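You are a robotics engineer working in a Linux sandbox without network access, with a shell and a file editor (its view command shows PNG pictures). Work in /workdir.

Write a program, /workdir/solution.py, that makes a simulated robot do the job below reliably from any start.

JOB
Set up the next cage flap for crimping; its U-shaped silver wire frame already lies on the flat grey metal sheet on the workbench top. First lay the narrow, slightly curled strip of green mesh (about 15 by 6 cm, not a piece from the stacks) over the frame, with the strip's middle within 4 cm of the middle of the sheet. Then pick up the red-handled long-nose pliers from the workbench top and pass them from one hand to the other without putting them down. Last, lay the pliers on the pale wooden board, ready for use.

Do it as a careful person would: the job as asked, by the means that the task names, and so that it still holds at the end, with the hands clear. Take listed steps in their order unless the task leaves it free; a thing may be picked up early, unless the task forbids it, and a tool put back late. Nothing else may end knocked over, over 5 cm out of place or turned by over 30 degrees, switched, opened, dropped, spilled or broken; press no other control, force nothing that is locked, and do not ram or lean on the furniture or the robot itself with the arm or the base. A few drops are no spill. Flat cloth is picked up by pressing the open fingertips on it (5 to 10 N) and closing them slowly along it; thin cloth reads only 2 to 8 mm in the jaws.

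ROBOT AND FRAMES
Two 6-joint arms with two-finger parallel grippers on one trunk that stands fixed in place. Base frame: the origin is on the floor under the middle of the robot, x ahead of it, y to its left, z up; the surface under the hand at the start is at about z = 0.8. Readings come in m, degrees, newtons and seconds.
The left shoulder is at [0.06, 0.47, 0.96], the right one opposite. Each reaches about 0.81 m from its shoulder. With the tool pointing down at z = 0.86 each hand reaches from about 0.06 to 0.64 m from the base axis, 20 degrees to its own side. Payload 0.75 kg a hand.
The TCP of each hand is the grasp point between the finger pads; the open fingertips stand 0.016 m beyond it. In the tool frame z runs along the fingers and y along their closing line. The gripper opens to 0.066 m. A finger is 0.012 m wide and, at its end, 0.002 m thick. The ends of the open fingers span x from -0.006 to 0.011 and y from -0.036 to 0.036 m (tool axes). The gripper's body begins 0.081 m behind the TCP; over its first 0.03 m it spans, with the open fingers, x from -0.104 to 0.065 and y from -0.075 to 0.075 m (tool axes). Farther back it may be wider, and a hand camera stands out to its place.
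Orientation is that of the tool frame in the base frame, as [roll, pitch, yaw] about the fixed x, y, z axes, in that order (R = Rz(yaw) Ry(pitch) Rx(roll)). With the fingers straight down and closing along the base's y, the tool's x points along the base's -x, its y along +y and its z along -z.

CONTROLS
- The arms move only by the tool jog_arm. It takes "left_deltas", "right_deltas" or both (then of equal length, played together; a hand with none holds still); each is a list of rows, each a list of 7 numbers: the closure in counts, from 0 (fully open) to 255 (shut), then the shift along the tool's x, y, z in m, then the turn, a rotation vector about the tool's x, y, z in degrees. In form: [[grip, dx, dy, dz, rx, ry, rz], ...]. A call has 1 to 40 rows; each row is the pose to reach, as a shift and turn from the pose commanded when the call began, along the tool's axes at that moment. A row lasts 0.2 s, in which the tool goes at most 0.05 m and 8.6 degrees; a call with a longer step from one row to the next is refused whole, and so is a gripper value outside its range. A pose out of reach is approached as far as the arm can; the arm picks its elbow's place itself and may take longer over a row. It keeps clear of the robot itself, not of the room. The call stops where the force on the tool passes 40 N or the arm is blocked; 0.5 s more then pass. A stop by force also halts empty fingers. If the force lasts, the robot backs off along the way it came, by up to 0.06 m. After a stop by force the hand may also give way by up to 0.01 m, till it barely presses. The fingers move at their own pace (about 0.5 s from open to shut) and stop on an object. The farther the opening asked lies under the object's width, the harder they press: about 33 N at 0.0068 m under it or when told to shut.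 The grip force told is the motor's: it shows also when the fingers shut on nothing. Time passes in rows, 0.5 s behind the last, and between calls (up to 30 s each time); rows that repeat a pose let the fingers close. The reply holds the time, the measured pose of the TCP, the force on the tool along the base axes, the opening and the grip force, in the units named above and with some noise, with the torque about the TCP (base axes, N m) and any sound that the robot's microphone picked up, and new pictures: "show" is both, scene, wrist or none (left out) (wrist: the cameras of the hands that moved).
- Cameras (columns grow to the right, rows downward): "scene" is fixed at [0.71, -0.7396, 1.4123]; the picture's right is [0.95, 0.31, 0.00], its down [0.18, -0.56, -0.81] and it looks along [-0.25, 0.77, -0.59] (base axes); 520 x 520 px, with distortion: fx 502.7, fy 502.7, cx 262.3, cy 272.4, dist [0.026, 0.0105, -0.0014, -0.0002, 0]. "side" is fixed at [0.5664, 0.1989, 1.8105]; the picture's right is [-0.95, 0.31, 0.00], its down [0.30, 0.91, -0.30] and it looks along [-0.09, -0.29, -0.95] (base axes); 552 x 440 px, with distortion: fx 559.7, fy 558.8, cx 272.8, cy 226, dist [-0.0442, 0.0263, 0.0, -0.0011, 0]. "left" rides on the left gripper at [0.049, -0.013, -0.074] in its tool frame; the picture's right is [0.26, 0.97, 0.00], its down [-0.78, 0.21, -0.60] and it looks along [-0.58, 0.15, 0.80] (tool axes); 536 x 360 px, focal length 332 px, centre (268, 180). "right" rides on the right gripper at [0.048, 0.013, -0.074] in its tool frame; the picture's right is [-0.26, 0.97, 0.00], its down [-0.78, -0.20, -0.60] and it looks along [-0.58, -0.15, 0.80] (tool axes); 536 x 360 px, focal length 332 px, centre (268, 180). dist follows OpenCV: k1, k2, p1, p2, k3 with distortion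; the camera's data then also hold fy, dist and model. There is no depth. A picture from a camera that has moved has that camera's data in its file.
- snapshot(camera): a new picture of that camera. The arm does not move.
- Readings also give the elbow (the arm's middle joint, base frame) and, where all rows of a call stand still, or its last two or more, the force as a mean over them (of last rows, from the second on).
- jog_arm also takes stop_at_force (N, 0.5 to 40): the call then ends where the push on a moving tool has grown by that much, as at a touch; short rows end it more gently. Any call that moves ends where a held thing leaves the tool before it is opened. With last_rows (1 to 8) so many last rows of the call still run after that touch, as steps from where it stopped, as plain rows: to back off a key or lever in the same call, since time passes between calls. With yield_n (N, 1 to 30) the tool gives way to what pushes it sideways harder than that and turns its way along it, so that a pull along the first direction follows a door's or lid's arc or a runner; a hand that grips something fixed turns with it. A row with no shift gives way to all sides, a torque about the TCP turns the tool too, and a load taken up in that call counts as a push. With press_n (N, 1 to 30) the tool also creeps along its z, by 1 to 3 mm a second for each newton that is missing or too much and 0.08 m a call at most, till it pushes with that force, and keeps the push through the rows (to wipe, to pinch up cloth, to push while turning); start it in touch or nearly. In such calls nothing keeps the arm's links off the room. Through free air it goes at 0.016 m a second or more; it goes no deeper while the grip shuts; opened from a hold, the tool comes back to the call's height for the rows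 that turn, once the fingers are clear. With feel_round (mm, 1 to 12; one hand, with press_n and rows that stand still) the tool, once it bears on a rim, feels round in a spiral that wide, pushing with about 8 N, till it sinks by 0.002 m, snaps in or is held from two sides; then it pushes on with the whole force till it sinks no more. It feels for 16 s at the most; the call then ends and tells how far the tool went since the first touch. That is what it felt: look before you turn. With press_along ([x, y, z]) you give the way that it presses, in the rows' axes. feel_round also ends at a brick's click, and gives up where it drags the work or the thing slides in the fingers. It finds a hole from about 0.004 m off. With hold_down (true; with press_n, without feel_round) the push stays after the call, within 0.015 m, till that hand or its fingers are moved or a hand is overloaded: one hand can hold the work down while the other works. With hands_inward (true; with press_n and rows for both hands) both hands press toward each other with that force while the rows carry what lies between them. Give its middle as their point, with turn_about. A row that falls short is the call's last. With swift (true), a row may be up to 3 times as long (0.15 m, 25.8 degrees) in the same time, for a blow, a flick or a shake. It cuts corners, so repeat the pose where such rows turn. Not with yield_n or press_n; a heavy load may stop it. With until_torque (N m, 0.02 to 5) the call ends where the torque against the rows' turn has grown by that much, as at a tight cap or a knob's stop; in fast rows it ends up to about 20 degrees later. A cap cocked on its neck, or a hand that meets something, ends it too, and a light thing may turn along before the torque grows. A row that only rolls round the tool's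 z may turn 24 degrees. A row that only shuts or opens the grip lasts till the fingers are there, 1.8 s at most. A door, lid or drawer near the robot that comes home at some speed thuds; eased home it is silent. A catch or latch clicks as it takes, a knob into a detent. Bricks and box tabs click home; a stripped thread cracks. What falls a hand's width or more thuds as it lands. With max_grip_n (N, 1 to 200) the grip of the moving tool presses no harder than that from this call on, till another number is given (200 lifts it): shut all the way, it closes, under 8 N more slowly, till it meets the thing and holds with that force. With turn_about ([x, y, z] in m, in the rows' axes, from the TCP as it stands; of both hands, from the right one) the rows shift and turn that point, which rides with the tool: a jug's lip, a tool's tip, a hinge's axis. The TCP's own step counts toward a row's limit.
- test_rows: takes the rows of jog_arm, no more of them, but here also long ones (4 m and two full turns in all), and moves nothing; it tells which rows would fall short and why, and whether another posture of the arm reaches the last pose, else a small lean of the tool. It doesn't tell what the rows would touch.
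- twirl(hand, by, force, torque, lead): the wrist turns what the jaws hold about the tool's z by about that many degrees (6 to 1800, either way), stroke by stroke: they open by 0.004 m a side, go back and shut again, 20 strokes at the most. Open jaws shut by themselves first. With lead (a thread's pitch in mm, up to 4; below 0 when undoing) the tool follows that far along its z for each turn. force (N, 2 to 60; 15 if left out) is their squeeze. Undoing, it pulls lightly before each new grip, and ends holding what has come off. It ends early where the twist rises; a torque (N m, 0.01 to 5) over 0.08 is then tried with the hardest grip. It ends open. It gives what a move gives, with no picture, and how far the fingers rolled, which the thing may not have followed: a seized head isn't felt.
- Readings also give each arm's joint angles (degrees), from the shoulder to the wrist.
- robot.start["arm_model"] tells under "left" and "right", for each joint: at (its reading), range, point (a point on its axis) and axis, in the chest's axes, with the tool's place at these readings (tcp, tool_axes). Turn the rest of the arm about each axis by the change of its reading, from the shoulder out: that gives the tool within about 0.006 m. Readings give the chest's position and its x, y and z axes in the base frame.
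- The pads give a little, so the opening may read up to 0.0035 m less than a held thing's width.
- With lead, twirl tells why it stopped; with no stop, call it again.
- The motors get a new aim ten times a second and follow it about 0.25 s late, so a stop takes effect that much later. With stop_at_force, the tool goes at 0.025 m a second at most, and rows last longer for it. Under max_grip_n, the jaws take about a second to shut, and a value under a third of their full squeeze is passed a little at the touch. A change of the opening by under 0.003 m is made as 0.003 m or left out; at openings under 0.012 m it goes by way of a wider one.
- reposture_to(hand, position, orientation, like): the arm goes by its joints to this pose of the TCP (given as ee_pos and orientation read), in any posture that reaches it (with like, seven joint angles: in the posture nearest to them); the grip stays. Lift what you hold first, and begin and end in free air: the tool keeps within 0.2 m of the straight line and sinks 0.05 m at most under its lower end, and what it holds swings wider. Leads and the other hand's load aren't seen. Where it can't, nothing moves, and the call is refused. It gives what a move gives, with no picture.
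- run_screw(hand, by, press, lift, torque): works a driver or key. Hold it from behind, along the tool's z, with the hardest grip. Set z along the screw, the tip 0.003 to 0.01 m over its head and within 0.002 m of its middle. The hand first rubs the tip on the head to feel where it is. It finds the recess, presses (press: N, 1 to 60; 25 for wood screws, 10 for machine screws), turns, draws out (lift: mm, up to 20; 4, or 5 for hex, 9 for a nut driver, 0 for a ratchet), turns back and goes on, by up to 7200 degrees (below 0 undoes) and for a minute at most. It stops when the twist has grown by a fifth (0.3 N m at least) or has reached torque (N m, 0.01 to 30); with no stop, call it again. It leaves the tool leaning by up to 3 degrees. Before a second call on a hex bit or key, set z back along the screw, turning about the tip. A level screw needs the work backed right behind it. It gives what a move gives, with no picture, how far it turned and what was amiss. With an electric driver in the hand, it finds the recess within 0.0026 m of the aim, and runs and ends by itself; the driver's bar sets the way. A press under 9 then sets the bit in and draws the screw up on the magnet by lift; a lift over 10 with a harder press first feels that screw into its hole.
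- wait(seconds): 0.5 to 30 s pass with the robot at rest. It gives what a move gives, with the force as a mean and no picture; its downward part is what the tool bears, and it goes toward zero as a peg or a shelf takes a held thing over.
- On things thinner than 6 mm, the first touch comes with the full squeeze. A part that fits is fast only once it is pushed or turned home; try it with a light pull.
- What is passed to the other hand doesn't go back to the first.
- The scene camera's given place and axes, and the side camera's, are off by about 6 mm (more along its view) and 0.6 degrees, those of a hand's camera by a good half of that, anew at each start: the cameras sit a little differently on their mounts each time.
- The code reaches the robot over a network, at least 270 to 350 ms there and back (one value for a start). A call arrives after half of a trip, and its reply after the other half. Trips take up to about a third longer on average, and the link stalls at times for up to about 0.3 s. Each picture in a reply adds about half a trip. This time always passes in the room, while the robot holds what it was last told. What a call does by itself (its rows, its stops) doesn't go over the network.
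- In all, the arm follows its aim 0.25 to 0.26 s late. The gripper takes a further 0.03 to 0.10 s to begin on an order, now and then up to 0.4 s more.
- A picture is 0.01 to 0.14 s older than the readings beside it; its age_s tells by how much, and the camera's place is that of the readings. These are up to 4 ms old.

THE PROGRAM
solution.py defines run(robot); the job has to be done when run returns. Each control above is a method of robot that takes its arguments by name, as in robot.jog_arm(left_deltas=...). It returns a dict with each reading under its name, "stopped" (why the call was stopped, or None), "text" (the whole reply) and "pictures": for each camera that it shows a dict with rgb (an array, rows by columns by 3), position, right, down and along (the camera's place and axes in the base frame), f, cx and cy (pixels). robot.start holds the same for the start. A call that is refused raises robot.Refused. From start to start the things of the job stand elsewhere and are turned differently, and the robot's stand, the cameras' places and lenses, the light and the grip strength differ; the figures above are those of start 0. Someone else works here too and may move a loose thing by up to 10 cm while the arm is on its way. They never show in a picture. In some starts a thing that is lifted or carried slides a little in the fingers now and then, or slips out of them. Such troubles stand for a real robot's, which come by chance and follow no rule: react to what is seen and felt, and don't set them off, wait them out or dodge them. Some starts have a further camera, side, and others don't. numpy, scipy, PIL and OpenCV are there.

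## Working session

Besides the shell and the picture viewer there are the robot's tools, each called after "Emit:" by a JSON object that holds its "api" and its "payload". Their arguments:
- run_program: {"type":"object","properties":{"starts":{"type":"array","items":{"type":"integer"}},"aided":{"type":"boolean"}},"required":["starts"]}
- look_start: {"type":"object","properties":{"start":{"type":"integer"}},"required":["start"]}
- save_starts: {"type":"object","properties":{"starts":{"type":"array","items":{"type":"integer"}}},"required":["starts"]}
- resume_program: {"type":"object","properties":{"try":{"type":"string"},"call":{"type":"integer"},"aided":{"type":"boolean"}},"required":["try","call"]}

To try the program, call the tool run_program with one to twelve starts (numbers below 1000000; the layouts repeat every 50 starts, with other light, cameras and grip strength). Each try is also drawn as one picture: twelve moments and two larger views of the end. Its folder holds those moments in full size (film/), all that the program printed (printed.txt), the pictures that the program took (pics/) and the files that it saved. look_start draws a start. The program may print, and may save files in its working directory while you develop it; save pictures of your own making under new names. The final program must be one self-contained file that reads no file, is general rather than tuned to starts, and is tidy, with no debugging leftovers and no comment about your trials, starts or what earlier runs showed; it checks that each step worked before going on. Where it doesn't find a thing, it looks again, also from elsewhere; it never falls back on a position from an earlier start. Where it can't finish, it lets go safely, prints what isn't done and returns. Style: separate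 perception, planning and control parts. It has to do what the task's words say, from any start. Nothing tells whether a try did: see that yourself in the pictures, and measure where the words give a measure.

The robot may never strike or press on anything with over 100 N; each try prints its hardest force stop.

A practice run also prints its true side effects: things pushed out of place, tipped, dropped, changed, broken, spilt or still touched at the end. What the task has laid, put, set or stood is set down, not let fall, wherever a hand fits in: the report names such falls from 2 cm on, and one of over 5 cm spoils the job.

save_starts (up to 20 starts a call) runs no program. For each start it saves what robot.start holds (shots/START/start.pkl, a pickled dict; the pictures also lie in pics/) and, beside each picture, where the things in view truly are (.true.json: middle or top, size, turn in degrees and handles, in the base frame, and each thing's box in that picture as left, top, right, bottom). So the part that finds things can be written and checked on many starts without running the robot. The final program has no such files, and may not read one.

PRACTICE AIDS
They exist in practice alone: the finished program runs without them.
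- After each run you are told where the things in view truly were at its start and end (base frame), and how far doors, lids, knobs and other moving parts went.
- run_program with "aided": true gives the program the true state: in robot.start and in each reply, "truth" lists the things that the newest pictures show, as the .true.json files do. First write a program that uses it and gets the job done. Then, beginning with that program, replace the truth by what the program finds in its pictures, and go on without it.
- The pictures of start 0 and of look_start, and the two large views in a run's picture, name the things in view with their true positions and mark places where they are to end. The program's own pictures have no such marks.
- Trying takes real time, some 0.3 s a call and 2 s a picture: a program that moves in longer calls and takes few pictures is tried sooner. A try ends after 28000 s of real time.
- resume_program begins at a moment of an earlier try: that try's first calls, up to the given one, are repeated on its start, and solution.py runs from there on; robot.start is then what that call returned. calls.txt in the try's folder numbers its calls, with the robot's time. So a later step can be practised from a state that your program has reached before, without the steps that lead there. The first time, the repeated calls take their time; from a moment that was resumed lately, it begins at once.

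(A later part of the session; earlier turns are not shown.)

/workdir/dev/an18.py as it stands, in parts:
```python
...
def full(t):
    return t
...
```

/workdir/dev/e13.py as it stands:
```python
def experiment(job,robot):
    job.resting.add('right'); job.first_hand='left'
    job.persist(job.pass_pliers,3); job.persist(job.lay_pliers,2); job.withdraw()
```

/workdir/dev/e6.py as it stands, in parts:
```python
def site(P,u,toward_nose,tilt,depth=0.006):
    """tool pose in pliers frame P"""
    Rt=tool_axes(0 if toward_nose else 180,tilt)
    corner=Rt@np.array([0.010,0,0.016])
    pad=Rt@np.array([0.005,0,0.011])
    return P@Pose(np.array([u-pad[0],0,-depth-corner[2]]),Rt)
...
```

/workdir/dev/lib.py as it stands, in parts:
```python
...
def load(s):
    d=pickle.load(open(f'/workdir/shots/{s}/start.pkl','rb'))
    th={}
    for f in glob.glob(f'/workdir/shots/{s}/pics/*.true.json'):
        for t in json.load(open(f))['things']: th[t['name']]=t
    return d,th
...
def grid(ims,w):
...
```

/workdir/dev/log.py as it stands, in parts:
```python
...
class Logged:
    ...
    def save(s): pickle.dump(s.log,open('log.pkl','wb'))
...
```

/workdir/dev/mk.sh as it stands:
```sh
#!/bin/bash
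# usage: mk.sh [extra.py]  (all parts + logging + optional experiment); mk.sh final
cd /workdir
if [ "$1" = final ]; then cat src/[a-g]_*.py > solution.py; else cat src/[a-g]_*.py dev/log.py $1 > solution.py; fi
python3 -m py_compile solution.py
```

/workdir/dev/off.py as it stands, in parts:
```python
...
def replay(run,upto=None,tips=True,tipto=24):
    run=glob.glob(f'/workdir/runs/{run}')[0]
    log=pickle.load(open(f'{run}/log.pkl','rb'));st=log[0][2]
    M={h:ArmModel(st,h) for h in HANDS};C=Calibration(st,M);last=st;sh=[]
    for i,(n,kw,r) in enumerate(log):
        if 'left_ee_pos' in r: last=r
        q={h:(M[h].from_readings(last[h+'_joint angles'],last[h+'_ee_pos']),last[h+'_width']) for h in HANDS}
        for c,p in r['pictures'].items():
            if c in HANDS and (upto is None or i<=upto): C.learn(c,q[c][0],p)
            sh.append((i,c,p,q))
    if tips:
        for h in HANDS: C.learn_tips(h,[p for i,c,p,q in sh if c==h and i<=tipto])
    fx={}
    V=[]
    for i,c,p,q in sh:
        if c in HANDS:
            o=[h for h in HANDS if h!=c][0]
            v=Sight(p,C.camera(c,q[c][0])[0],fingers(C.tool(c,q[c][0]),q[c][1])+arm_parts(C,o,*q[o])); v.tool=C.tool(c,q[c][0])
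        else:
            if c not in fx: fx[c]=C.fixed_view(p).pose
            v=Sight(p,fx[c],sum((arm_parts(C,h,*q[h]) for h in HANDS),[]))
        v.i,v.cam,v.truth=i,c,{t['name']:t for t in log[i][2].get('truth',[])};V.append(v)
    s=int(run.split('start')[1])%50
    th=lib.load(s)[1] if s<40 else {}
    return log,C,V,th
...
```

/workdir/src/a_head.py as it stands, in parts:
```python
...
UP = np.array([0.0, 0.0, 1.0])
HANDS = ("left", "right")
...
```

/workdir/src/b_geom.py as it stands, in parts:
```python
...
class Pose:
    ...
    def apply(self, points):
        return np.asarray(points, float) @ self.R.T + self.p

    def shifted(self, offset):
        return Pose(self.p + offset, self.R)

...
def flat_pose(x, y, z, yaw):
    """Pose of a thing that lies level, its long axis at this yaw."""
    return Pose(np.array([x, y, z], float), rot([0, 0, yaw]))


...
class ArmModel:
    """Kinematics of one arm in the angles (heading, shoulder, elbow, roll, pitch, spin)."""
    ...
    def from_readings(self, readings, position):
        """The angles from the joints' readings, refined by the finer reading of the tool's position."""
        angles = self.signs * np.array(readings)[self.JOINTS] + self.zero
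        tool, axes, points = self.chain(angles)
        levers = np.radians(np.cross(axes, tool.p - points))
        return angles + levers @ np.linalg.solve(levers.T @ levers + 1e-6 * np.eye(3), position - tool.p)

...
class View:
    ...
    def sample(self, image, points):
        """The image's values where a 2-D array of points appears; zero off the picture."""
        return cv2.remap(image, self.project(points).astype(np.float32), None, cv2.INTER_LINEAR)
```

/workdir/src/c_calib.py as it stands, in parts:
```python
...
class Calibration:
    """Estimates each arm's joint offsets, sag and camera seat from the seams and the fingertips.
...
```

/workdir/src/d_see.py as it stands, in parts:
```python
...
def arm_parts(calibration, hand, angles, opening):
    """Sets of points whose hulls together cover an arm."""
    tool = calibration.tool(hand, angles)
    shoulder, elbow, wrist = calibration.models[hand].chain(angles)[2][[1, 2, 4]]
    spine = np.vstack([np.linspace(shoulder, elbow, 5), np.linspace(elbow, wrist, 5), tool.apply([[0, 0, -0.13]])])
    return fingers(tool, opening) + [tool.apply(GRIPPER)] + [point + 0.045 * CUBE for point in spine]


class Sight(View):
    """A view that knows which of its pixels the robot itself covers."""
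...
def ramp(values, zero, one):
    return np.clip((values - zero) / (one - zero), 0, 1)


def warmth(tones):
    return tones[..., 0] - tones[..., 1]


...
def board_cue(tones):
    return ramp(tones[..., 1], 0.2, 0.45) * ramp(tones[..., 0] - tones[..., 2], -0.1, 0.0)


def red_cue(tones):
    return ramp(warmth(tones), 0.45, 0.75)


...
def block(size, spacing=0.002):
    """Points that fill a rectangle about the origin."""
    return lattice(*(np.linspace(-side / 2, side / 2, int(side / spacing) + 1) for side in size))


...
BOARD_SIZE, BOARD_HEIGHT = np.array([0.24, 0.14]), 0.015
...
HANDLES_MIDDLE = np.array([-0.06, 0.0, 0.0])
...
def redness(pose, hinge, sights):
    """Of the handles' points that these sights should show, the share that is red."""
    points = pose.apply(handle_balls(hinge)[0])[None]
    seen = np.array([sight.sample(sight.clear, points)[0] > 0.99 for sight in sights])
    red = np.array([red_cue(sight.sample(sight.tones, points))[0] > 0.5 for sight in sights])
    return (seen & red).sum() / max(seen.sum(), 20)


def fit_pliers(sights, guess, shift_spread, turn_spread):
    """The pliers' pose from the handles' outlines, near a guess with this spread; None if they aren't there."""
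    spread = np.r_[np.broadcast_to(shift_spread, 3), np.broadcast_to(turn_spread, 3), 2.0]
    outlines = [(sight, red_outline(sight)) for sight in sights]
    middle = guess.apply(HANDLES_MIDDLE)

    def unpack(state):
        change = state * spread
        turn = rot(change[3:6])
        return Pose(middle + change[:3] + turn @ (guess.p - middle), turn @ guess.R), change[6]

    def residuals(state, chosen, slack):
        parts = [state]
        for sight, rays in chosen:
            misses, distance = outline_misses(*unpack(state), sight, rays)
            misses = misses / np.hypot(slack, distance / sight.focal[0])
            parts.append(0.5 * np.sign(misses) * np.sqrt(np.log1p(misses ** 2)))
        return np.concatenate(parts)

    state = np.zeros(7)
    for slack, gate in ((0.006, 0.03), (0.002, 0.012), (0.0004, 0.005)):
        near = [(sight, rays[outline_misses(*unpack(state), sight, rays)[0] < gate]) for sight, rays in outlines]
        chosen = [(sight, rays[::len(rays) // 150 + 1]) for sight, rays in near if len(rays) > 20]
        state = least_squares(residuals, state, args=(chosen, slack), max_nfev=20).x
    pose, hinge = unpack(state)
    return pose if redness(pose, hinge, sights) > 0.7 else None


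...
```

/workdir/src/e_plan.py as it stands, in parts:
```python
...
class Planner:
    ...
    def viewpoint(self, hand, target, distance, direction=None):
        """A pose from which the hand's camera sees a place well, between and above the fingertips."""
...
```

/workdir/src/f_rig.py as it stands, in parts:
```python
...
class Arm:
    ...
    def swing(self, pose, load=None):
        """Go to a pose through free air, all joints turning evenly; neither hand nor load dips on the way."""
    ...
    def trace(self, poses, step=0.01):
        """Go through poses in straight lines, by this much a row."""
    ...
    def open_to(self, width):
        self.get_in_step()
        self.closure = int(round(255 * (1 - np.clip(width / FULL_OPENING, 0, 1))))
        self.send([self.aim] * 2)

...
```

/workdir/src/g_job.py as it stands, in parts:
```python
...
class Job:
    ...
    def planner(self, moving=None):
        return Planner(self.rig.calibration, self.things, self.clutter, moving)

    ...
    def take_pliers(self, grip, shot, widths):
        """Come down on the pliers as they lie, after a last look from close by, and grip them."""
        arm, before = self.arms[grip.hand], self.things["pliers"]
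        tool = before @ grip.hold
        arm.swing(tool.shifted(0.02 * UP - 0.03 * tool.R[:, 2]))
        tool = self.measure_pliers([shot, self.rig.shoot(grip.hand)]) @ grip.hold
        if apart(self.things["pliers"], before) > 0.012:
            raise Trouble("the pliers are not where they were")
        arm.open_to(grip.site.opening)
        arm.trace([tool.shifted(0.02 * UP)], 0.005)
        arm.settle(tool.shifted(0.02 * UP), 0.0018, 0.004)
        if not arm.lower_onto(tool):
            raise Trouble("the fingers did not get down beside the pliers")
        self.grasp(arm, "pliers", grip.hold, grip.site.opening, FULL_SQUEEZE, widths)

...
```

View /workdir/m1.png

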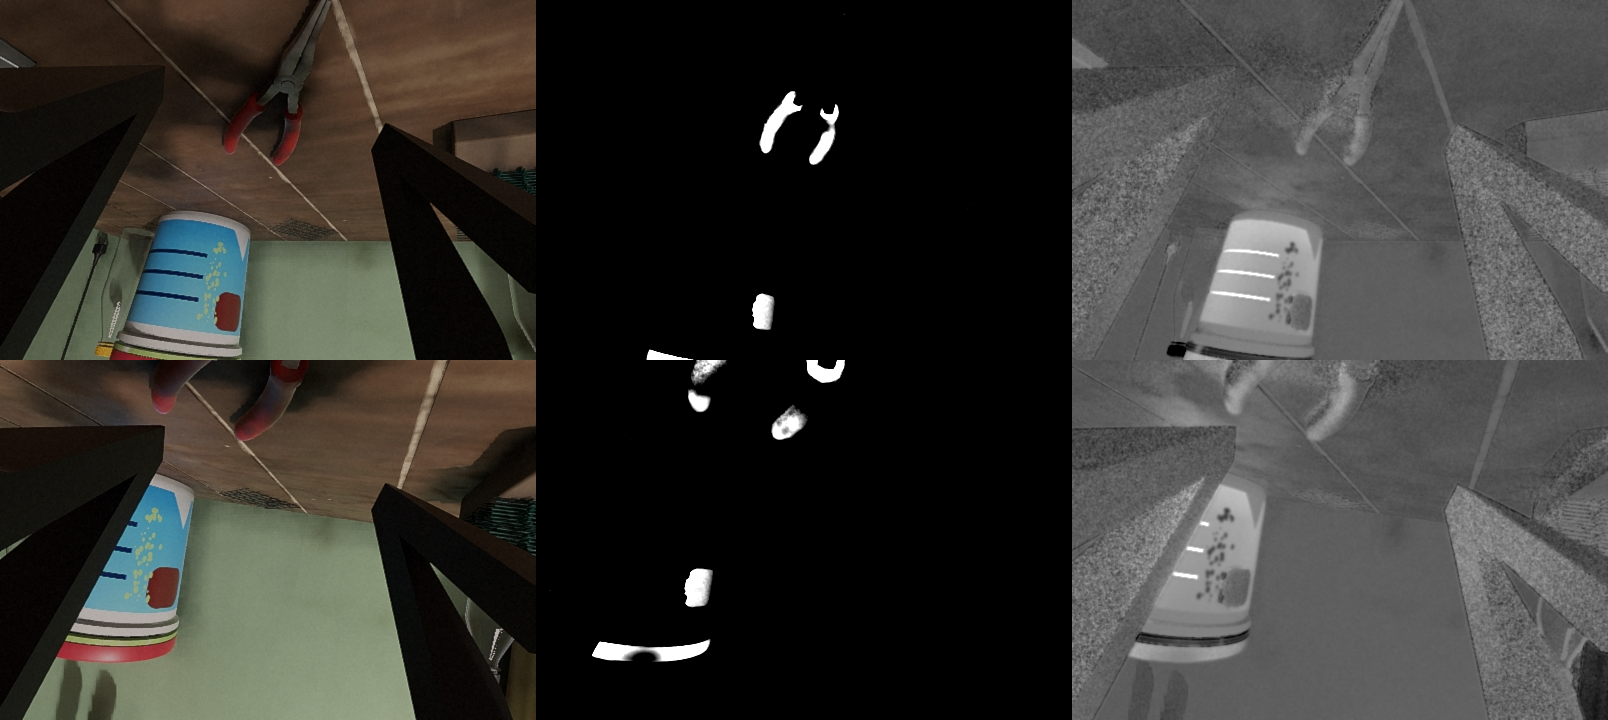

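```bash
cd /workdir; cat > /tmp/a.py <<'E'
exec(open('dev/off.py').read())
def cue2(t):
    return ramp(np.minimum(warmth(t)+np.minimum(t[...,2]-t[...,1]+0.2,0.6)*1.0,warmth(t)*4.0),0.45,0.75)
ims=[]
L=[('027_start9',12),('027_start9',14),('023_start9',18),('022_start9',None),('016_start16',None),('016_start21',None),('015_start21',None)]
for run,i in L:
    log=pickle.load(open(f'runs/{run}/log.pkl','rb'))
    c=[(k,n,p) for k,(_,_,r) in enumerate(log) for n,p in r['pictures'].items() if n in HANDS and (i is None or k==i)]
    if i is None:
        c=sorted(c,key=lambda x:-(red_cue(Sight(x[2],None,[]).tones)>0.5).sum())[1:2]
    for k,n,p in c:
        s=Sight(p,None,[])
        ims+=[p['rgb'],np.dstack([red_cue(s.tones),cue2(s.tones),cue2(s.tones)])]
        ims[-1]=(ims[-1]*255).astype(np.uint8)
lib.save('m1.png',lib.grid(ims,4))
E
python3 /tmp/a.py
```

```text
(no output)
```

View /workdir/m1.png

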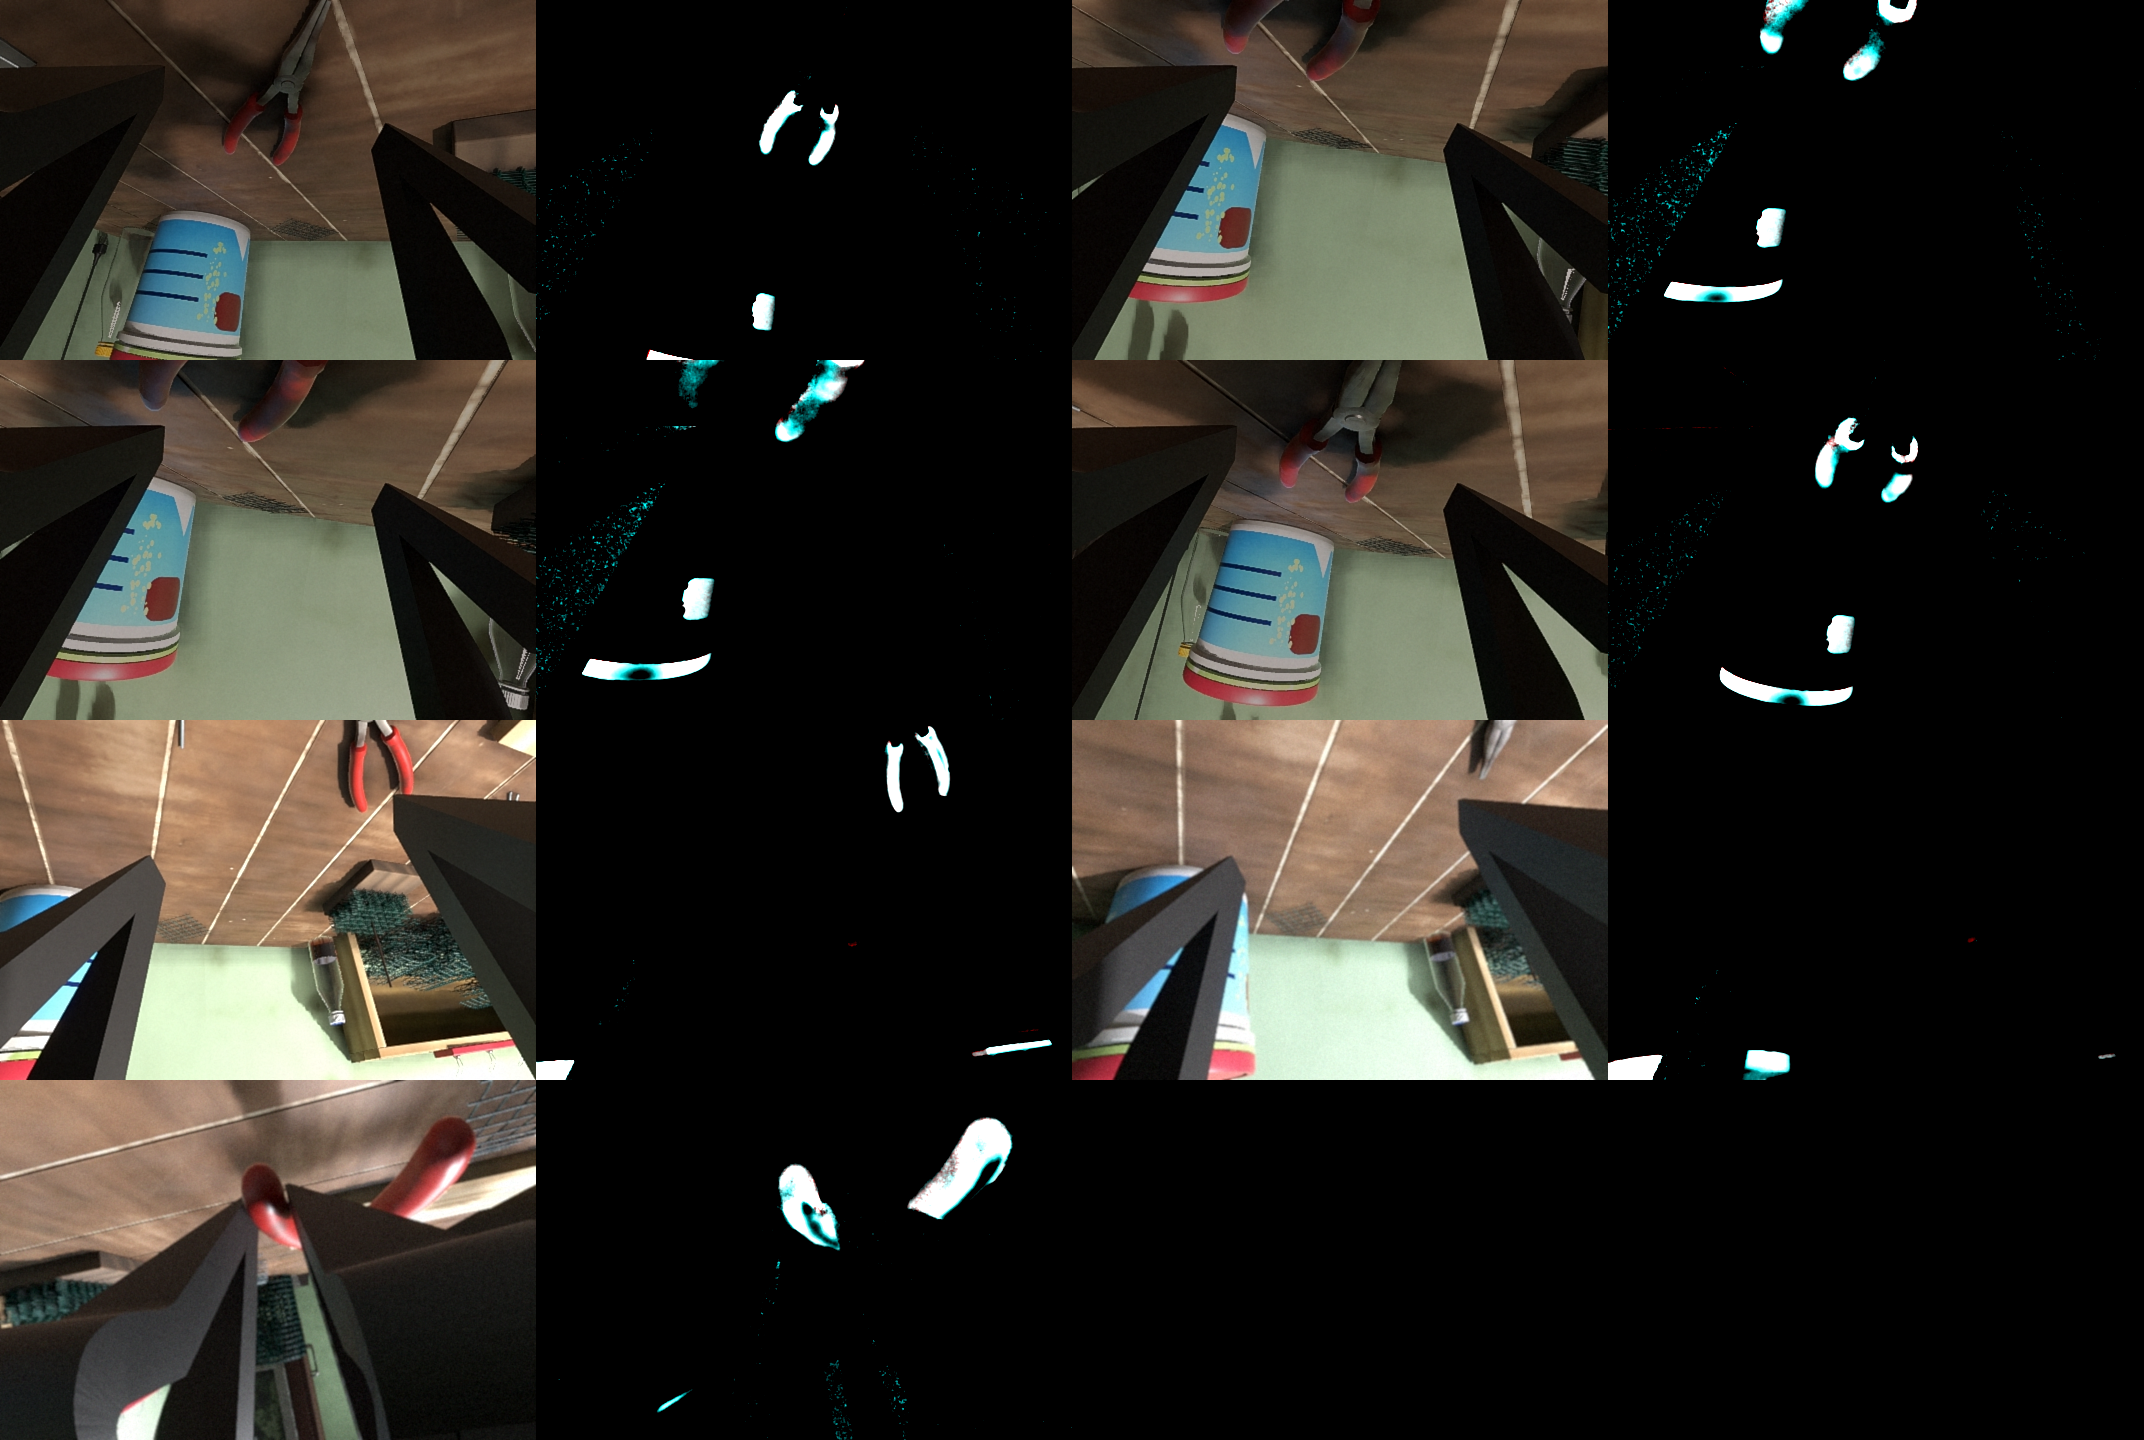

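```bash
cd /workdir; python3 - <<'E'
p='src/d_see.py'; s=open(p).read()
s=s.replace('''    return ramp(warmth(tones), 0.45, 0.75)
''','''    """Red, also where a sheen turns it toward purple."""
    blueness = np.minimum(tones[..., 2] - tones[..., 1] + 0.2, 0.6)
    return ramp(np.minimum(warmth(tones) + blueness, 4 * warmth(tones)), 0.45, 0.75)
''')
s=s.replace("redness(pose, hinge, sights) > 0.7","redness(pose, hinge, sights) > 0.6")
open(p,'w').write(s)
p='src/g_job.py'; s=open(p).read()
s=s.replace('''        tool = before @ grip.hold
        arm.swing(tool.shifted(0.02 * UP - 0.03 * tool.R[:, 2]))
        tool = self.measure_pliers''','''        direction = before.yaw + grip.site.direction + grip.skew
        arm.swing(self.planner().viewpoint(grip.hand, before.apply(HANDLES_MIDDLE), 0.16, direction))
        tool = self.measure_pliers''')
s=s.replace('''        arm.open_to(grip.site.opening)
        arm.trace([tool.shifted(0.02 * UP)], 0.005)''','''        arm.open_to(grip.site.opening)
        arm.swing(tool.shifted(0.035 * UP - 0.01 * tool.R[:, 2]))
        arm.trace([tool.shifted(0.02 * UP)], 0.005)''')
open(p,'w').write(s)
E
python3 dev/res.py 020_start9 dev/e13.py
```

```text
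(no output)
```

Emit:
{"api": "resume_program", "payload": {"try": "022_start9", "call": 232, "aided": true}}

```text
start 9: the program ran to its end; ended at 577 s after 120 calls; force stops 0; side effects: none; picture: runs/028_start9/film.png
truly, at the start (base frame, m): curled fifteen by six centimetre mesh panel middle [0.384, -0.058, 0.807], turned 57.0 degrees; zinc sheet middle [0.41, -0.23, 0.801], turned -90.0 degrees; long-nose pliers middle [0.673, -0.04, 0.807], turned 136.0 degrees; cage base board middle [0.354, 0.159, 0.807], turned 96.0 degrees; wire frame middle [0.451, -0.209, 0.803], turned -90.0 degrees; bottle cap middle [0.589, -0.431, 0.995], turned -70.0 degrees; water bottle middle [0.589, -0.431, 0.899], turned -70.0 degrees
truly, at the end (base frame, m): curled fifteen by six centimetre mesh panel middle [0.391, -0.237, 0.811], turned -13.0 degrees; zinc sheet middle [0.41, -0.23, 0.801], turned -90.0 degrees; long-nose pliers middle [0.353, 0.227, 0.822], turned 83.0 degrees; cage base board middle [0.354, 0.159, 0.807], turned 96.0 degrees; long-nose pliers handle middle [0.328, 0.21, 0.822], turned to 0.3 degrees (shut 0.0, open 30.0); wire frame middle [0.451, -0.209, 0.803], turned -90.0 degrees; bottle cap middle [0.589, -0.431, 0.995], turned -70.0 degrees; water bottle middle [0.589, -0.431, 0.899], turned -70.0 degrees
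truly, parts that move: long-nose pliers handle turns from 0 (shut) to 30 (open) degrees: -0 at the start, -0 to 0.6 on the way, 0.3 at the end; row of wire tips turns from 0 (shut) to 120 (open) degrees: -0 at the start, -0 to -0 on the way, -0 at the end; row of wire tips turns from 0 (shut) to 120 (open) degrees: -0 at the start, -0 to -0 on the way, -0 at the end; row of wire tips turns from 0 (shut) to 120 (open) degrees: -0 at the start, -0 to -0 on the way, -0 at the end; row of wire ends turns from 0 (shut) to 100 (open) degrees: -0 at the start, -0 to -0 on the way, -0 at the end; row of wire tips turns from 0 (shut) to 120 (open) degrees: -0 at the start, -0 to -0 on the way, -0 at the end; row of wire ends turns from 0 (shut) to 100 (open) degrees: 0 at the start, 0 to 0 on the way, 0 at the end; row of wire ends turns from 0 (shut) to 100 (open) degrees: -0 at the start, -0 to -0 on the way, -0 at the end
Trying again: the right hand's camera did not find the board.
Trying again: the right hand's camera did not find the board.
Traceback (most recent call last):
  File "solution.py", line 1598, in run
    try: _run(robot)
         ~~~~^^^^^^^
  File "solution.py", line 1615, in _run
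    experiment(job,robot)
    ~~~~~~~~~~^^^^^^^^^^^
  File "solution.py", line 1629, in experiment
    job.persist(job.pass_pliers,3); job.persist(job.lay_pliers,2); job.withdraw()
                                    ~~~~~~~~~~~^^^^^^^^^^^^^^^^^^
  File "solution.py", line 1295, in persist
    raise Trouble(reason)
<run_path>.Trouble: the right hand's camera did not find the board
```

```bash
cd /workdir; cut -c1-150 runs/028_start9/notes.txt | head -70
```

```text
9 pliers_move . -> <[l NECK t51 k0.0] None> 
11 swing (0.534,0.041,0.890 y139 t30) -> None err [ 0.7 -0.3  0.6] dz -0.9 0.4 F [-16.7, 16.5, -0.6] e50 p46
12 search [1] . -> <(0.594,0.007,0.807 y138 t0) 0.8148> red_cue
12 measure_pliers [1] -> (0.592,0.010,0.807 y139 t0) 
12 pliers_move . -> <[l NECK t51 k0.0] None> 
13 swing (0.520,0.013,0.890 y153 t30) -> None err [ 0.9  1.  -0.3] dz -0.2 0.3 F [-17.3, 19.9, -0.9] e43 p52
14 measure_pliers [2] -> (0.592,0.009,0.807 y139 t0) 
16 swing (0.621,-0.003,0.859 y153 t51) -> None err [ 0.9 -1.2 -0.2] dz -0.6 0.5 F [-18.9, 19.3, 4.5] e30 p31
17 trace [1] 0.005 -> None err [-0.9  0.5  2.1] dz -0.7 0.2 F [-23.1, 21.9, 4.0] e24 p31
18 trace [1] 0.005 -> None err [10.4  2.   5.9] dz -11.8 0.8 F [22.6, -24.1, -8.0] e26 p31
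19 trace [1] 0.005 -> None err [4.2 1.7 2.7] dz -4.9 0.5 F [1.3, 0.7, -6.4] e25 p31
20 trace [1] 0.005 -> None err [-3.3  0.4 -2.2] dz 3.9 0.4 F [10.6, -10.2, -7.0] e26 p31
21 trace [1] 0.004 -> None err [-4.7 -1.  -2.7] dz 5.3 0.6 F [-19.2, 20.1, 7.3] e25 p29
22 squeeze 200 -> 0.0101 
23 trace [1] 0.008 -> None err [8.8 0.2 5. ] dz -10.0 1.1 F [1.2, -0.5, -11.1] e24 p34
23 meeting [l NECK t51 k0.0] [r END t44 k0.0] -> (0.480,-0.000,0.868 y76 t0) 
24 swing (0.483,-0.040,0.879 y90 t51) . -> None err [ 4.7 -1.5  2.4] dz -5.1 0.7 F [21.3, -19.1, -7.5] e48 p48
25 trace [1] 0.005 -> None err [ 1.4 -1.3  0. ] dz -1.1 0.4 F [2.6, -3.0, -11.1] e48 p48
27 swing (0.386,-0.089,0.992 y-148 t10) -> None err [ 1.8 -0.9 -1. ] dz 0.7 0.4 F [-11.9, -16.6, -3.7] e62 p76
28 held_pliers [1] (0.479,0.001,0.867 y76 t0) -> (0.478,0.000,0.876 y76 t1) 
29 swing (0.474,-0.113,0.917 y-100 t45) None -> None err [ 1.1 -1.9  0.7] dz -1.3 0.7 F [3.8, 2.3, 7.2] e81 p44
30 held_pliers [2] (0.479,0.001,0.867 y76 t0) -> (0.481,0.001,0.871 y77 t1) 
32 trace [1] 0.005 -> None err [-0.3  1.6  0.3] dz 0.1 0.3 F [-15.3, -9.8, 1.7] e78 p44
33 trace [1] 0.005 -> None err [0.1 1.  1.3] dz -1.0 0.3 F [-15.5, -8.5, 2.4] e78 p44
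34 trace [1] 0.004 -> None err [ 0.6 -0.6 -0.2] dz -0.3 0.3 F [-14.4, -10.7, 3.1] e75 p43
35 squeeze 200 -> 0.0104 
37 trace [2] 0.008 -> None err [-2.4  2.1 -2. ] dz 3.2 0.6 F [19.9, -17.0, -3.6] e52 p53
39 swing (0.220,0.380,1.080 y180 t10) -> None err [ 4.2  0.1 -7.7] dz 8.3 2.7 F [10.0, -6.3, 5.0] e101 p104
40 swing (0.380,0.106,0.863 y-79 t44) . -> None err [5.2 2.  1.4] dz -4.6 0.7 F [-17.2, -21.4, 0.7] e45 p50
41 trace [1] 0.005 -> None err [-3.1 -1.2 -0.7] dz 2.7 0.8 F [-7.2, -10.9, 1.8] e44 p49
42 trace [1] 0.005 -> None err [0.9 1.1 1.6] dz -1.8 0.4 F [-2.4, -3.2, -7.7] e44 p50
45 search [3] . -> <(0.346,0.243,0.815 y96 t0) 0.4708> board_cue
45 has_moved board right -> True 
46 swing (0.360,0.171,0.863 y-94 t44) . -> None err [ 2.2 -0.1  2.1] dz -3.0 0.5 F [-16.0, -27.4, 2.3] e31 p42
49 search [3] . -> <(0.346,0.249,0.815 y96 t0) 0.3506> board_cue
49 has_moved board right -> False 
50 trace [1] 0.008 -> None err [-4.6 -0.9 -2.4] dz 4.9 0.9 F [5.6, 6.8, 4.5] e33 p39
51 trace [1] 0.005 -> None err [3.3 1.3 2.6] dz -4.1 0.5 F [1.9, 4.3, 3.6] e33 p40
52 trace [1] 0.005 -> None err [4.7 1.1 2.6] dz -5.1 0.7 F [10.4, 16.7, -2.1] e33 p40
53 trace [1] 0.004 -> None err [-2.5 -1.4 -2.4] dz 3.5 0.4 F [4.0, 7.1, 4.6] e33 p38
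55 trace [2] 0.008 -> None err [-3.3  0.5 -0.3] dz 2.5 0.8 F [15.5, 25.7, -4.6] e44 p40
56 set_down r (0.352,0.252,0.822 y82 t0) -> None 
57 swing (0.263,0.093,0.936 y-112 t30) -> None err [-3.7 -1.  -4.4] dz 5.6 1.0 F [8.9, 23.1, -1.0] e62 p45
58 search [1] . -> <(0.493,0.219,0.815 y4 t0) 0.2443> board_cue
59 swing (0.240,-0.330,1.080 y180 t10) -> None err [ 2.7 -0.2 -7.7] dz 8.0 1.9 F [10.0, 7.8, 6.4] e95 p101
61 search [2] . -> <(0.351,0.159,0.815 y96 t0) 0.4991> board_cue
61 search_everywhere board -> None 
62 swing (0.270,0.034,0.964 y-115 t20) -> None err [ 5.3 -1.2  5.1] dz -6.6 1.2 F [-8.2, -18.8, -2.7] e64 p60
63 search [1] . -> <(0.315,0.223,0.815 y170 t0) 0.2611> board_cue
64 swing (0.240,-0.330,1.080 y180 t10) -> None err [-2.   1.6 -3.5] dz 3.1 0.9 F [10.0, 8.2, 5.8] e95 p101
66 search [2] . -> <(0.352,0.159,0.815 y96 t0) 0.5013> board_cue
66 search_everywhere board -> None 
67 swing (0.271,0.035,0.964 y-115 t20) -> None err [3.7 0.3 3.7] dz -4.7 0.7 F [-7.4, -19.1, -2.6] e64 p60
68 search [1] . -> <(0.318,0.223,0.815 y166 t0) 0.2298> board_cue
69 swing (0.240,-0.330,1.080 y180 t10) -> None err [-0.6  0.1 -1.9] dz 1.7 0.7 F [9.6, 8.3, 5.7] e96 p101
71 search [2] . -> <(0.352,0.159,0.815 y96 t0) 0.5025> board_cue
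71 search_everywhere board -> None 
72 swing (0.271,0.035,0.964 y-115 t20) -> None err [ 4.6 -0.3  3.3] dz -4.7 0.8 F [-7.7, -19.0, -3.1] e64 p60
73 search [1] . -> <(0.317,0.224,0.815 y168 t0) 0.2622> board_cue
74 swing (0.240,-0.330,1.080 y180 t10) -> None err [-0.8  2.8 -5.9] dz 5.6 1.0 F [10.2, 8.0, 5.9] e95 p101
76 search [2] . -> <(0.352,0.159,0.815 y96 t0) 0.5029> board_cue
76 search_everywhere board -> None 
76 pliers_are_laid RAISED the right hand's camera did not find the board
76 pliers_move . -> <[r END t50 k0.0] None> 
77 swing (0.289,0.103,0.931 y-113 t20) -> None err [ 4.8 -3.1  5.4] dz -6.8 1.2 F [-10.3, -25.8, -2.9] e39 p67
78 search [1] . -> <(0.366,0.270,0.807 y79 t0) 0.7243> red_cue
78 measure_pliers [1] -> (0.356,0.253,0.822 y80 t0) 
78 pliers_move . -> <[r END t50 k0.0] None> 
79 swing (0.323,0.075,0.911 y-95 t30) -> None err [6.4 2.1 9.8] dz -11.7 1.2 F [12.2, 23.6, -0.5] e59 p48
80 measure_pliers [2] -> (0.356,0.252,0.822 y80 t0) 
```

```bash
cd /workdir; cat > /tmp/a.py <<'E'
exec(open('dev/off.py').read())
log=pickle.load(open('runs/028_start9/log.pkl','rb'))
ims=[]
for i in (43,44,45,58,63):
  for c,p in log[i][2]['pictures'].items():
    s=Sight(p,None,[])
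    g=np.clip(s.tones[...,1]*128+100,0,255).astype(np.uint8)
    ims+=[cv2.resize(x,(440,330)) for x in (p['rgb'],np.dstack([(board_cue(s.tones)*255).astype(np.uint8),g,g]))]
lib.save('m1.png',lib.grid(ims,4))
E
python3 /tmp/a.py
```

```text
(no output)
```

View /workdir/m1.png

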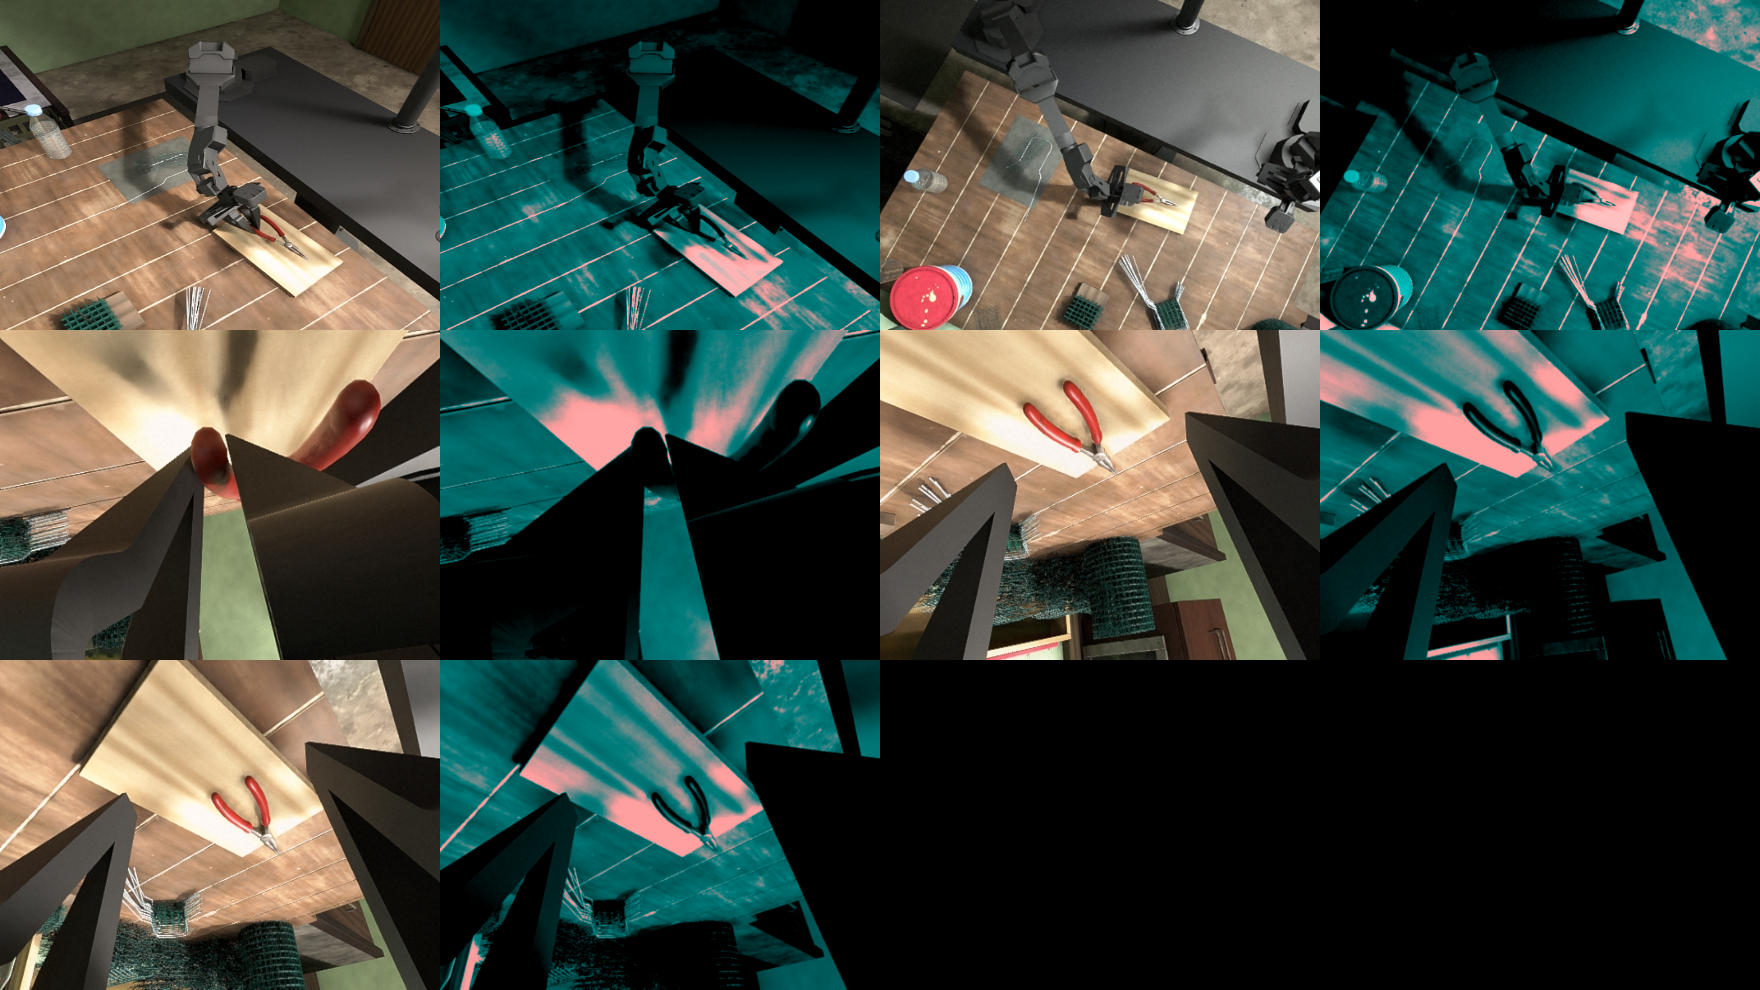

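```bash
cd /workdir; cat dev/lib.py; cat dev/an16.py; ls runs/*/log.pkl | tr '\n' ' '
```

```text
import json,glob,pickle,numpy as np,cv2
def load(s):
    d=pickle.load(open(f'/workdir/shots/{s}/start.pkl','rb'))
    th={}
    for f in glob.glob(f'/workdir/shots/{s}/pics/*.true.json'):
        for t in json.load(open(f))['things']: th[t['name']]=t
    return d,th
def K(p): return np.array([[p['f'],0,p['cx']],[0,p.get('fy',p['f']),p['cy']],[0,0,1.]])
def Rc(p):
    M=np.array([p['right'],p['down'],p['along']],float).T
    u,_,v=np.linalg.svd(M); return u@v
def proj(p,X):
    X=np.asarray(X,float).reshape(-1,3)
    c=(X-np.array(p['position']))@Rc(p)
    return cv2.projectPoints(c,np.zeros(3),np.zeros(3),K(p),np.array(p.get('dist',np.zeros(5)),float))[0].reshape(-1,2)
def rect(t,z=None,n=1):
    a=np.radians(t['yaw']);u=np.array([np.cos(a),np.sin(a),0]);v=np.array([-np.sin(a),np.cos(a),0])
    c=np.array(t['centre'],float); c[2]=t['foot_top_z'][1] if z is None else z
    P=[c+u*i*t['size'][0]/2+v*j*t['size'][1]/2 for i,j in((1,1),(1,-1),(-1,-1),(-1,1))]
    return np.array([P[i]+(P[(i+1)%4]-P[i])*k/n for i in range(4) for k in range(n)])
def ortho(p,x0,x1,y0,y1,res,z=0.8):
    xs=np.arange(x1,x0,-res);ys=np.arange(y1,y0,-res)
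    X,Y=np.meshgrid(xs,ys,indexing='ij')
    uv=proj(p,np.stack([X,Y,np.full_like(X,z)],-1)).reshape(X.shape+(2,)).astype(np.float32)
    return cv2.remap(p['rgb'],uv[...,0],uv[...,1],cv2.INTER_CUBIC)
def save(n,im): cv2.imwrite(n,np.ascontiguousarray(im[...,::-1]) if im.ndim==3 else im)
def grid(ims,w):
    h=max(i.shape[0] for i in ims);W=max(i.shape[1] for i in ims)
    o=[]
    for i in ims:
        if i.ndim==2: i=np.dstack([i]*3)
        c=np.zeros((h,W,3),np.uint8);c[:i.shape[0],:i.shape[1]]=i;o.append(c)
    while len(o)%w: o.append(np.zeros_like(o[0]))
    return np.vstack([np.hstack(o[i:i+w]) for i in range(0,len(o),w)])
exec(open('dev/off.py').read())
def e(P,T,per): return f'{(P.p-T.p)[0]*1e3:5.1f} {(P.p-T.p)[1]*1e3:5.1f} {wrap(P.yaw-T.yaw,per):5.1f}'
for run in sys.argv[1:]:
    log,C,V,th=replay(run,24)
    V=[v for v in V if v.i<=24]; t=time.time(); o=run
    tp=lambda n,d=0: flat_pose(*th[n]['centre'],th[n]['yaw']+d)
    for K,T in((SHEET,tp('zinc sheet',90)),(BOARD,tp('cage base board')),(STRIP,tp(STRIP_NAME)),(PLIERS,true_pliers(th))):
        P,s=K.search(V); o+=f' | {e(P,T,K.period)} {s:.2f}'
    print(o,round(time.time()-t,1))
runs/003_start1/log.pkl runs/004_start0/log.pkl runs/005_start3/log.pkl runs/006_start2/log.pkl runs/007_start0/log.pkl runs/007_start13/log.pkl runs/007_start23/log.pkl runs/007_start35/log.pkl runs/007_start7/log.pkl runs/007_start8/log.pkl runs/008_start13/log.pkl runs/008_start8/log.pkl runs/009_start21/log.pkl runs/009_start25/log.pkl runs/010_start25/log.pkl runs/011_start8/log.pkl runs/012_start16/log.pkl runs/012_start21/log.pkl runs/013_start16/log.pkl runs/013_start21/log.pkl runs/014_start16/log.pkl runs/014_start21/log.pkl runs/015_start16/log.pkl runs/015_start21/log.pkl runs/016_start16/log.pkl runs/016_start21/log.pkl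 runs/017_start16/log.pkl runs/018_start21/log.pkl runs/018_start9/log.pkl runs/019_start21/log.pkl runs/019_start9/log.pkl runs/020_start9/log.pkl runs/022_start9/log.pkl runs/023_start9/log.pkl runs/024_start9/log.pkl runs/025_start9/log.pkl runs/026_start9/log.pkl runs/027_start9/log.pkl runs/028_start9/log.pkl 
```

```bash
cd /workdir; cat > dev/an20.py <<'E'
exec(open('dev/off.py').read())
import os
def samples(s,B):
    inner=B.apply(np.c_[block(BOARD_SIZE-0.03,0.006),np.zeros(len(block(BOARD_SIZE-0.03,0.006)))])[None]
    a=block(BOARD_SIZE+0.09,0.006); a=a[np.any(np.abs(a)>BOARD_SIZE/2+0.025,axis=1)]
    outer=B.apply(np.c_[a,np.full(len(a),-0.015)]); outer=outer[outer[:,0]>0.27][None]
    out=[]
    for P in (inner,outer):
        ok=s.sample(s.clear,P)[0]>0.99; out.append(s.sample(s.tones,P)[0][ok])
    return out
D=[]
for k in range(40):
    d,th=lib.load(k); M={h:ArmModel(d,h) for h in HANDS}; C=Calibration(d,M); B=flat_pose(*th['cage base board']['centre'][:2],0.815,th['cage base board']['yaw'])
    parts={h:arm_parts(C,h,M[h].from_readings(d[h+'_joint angles'],d[h+'_ee_pos']),0.066) for h in HANDS}
    for c,p in d['pictures'].items():
        if c in HANDS: continue
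        i,o=samples(Sight(p,None,parts['left']+parts['right']),B)
        if len(i)>100 and len(o)>100: D.append((f'{k}{c}',i,o))
for run in '007_start13 007_start23 007_start35 007_start7 007_start8 007_start0 009_start25 016_start16 019_start21 020_start9'.split():
    log,C,V,th=replay(run,24); B=flat_pose(*th['cage base board']['centre'][:2],0.815,th['cage base board']['yaw'])
    for v in V:
        if v.cam in HANDS:
            i,o=samples(v,B)
            if len(i)>200 and len(o)>100: D.append((f'{run}:{v.i}',i,o))
pickle.dump(D,open('/tmp/board.pkl','wb'))
import matplotlib; 
E
python3 dev/an20.py 2>&1 | tail -1; cat > /tmp/a.py <<'E'
import pickle,numpy as np,cv2
D=pickle.load(open('/tmp/board.pkl','rb')); print(len(D))
f=lambda t:np.c_[t[:,0]-t[:,1],t[:,1]-t[:,2],t[:,1]]
im=np.full((600,1800,3),255,np.uint8)
R=[(-0.15,0.45),(-0.15,0.6),(-1.6,1.4)]
for k,(a,b) in enumerate(((0,1),(0,2),(1,2))):
    for n,i,o in D:
        for t,col in ((o,(0,0,200)),(i,(0,150,0))):
            F=f(t)[::12]; x=((F[:,a]-R[a][0])/(R[a][1]-R[a][0])*600).astype(int).clip(0,599)+600*k; y=599-((F[:,b]-R[b][0])/(R[b][1]-R[b][0])*600).astype(int).clip(0,599); im[y,x]=col
    for v in np.arange(-0.1,0.6,0.1):
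        x=int((v-R[a][0])/(R[a][1]-R[a][0])*600)
        if x<590: cv2.putText(im,f'{v:.1f}',(x+600*k-10,595),0,0.4,(0,0,0))
    for v in np.arange(-1.5,1.5,0.1 if b==1 else 0.5):
        y=599-int((v-R[b][0])/(R[b][1]-R[b][0])*600); cv2.putText(im,f'{v:.1f}',(600*k,y),0,0.4,(0,0,0))
cv2.imwrite('/workdir/m1.png',im)
E
python3 /tmp/a.py
```

```text
ModuleNotFoundError: No module named 'matplotlib'
130
```

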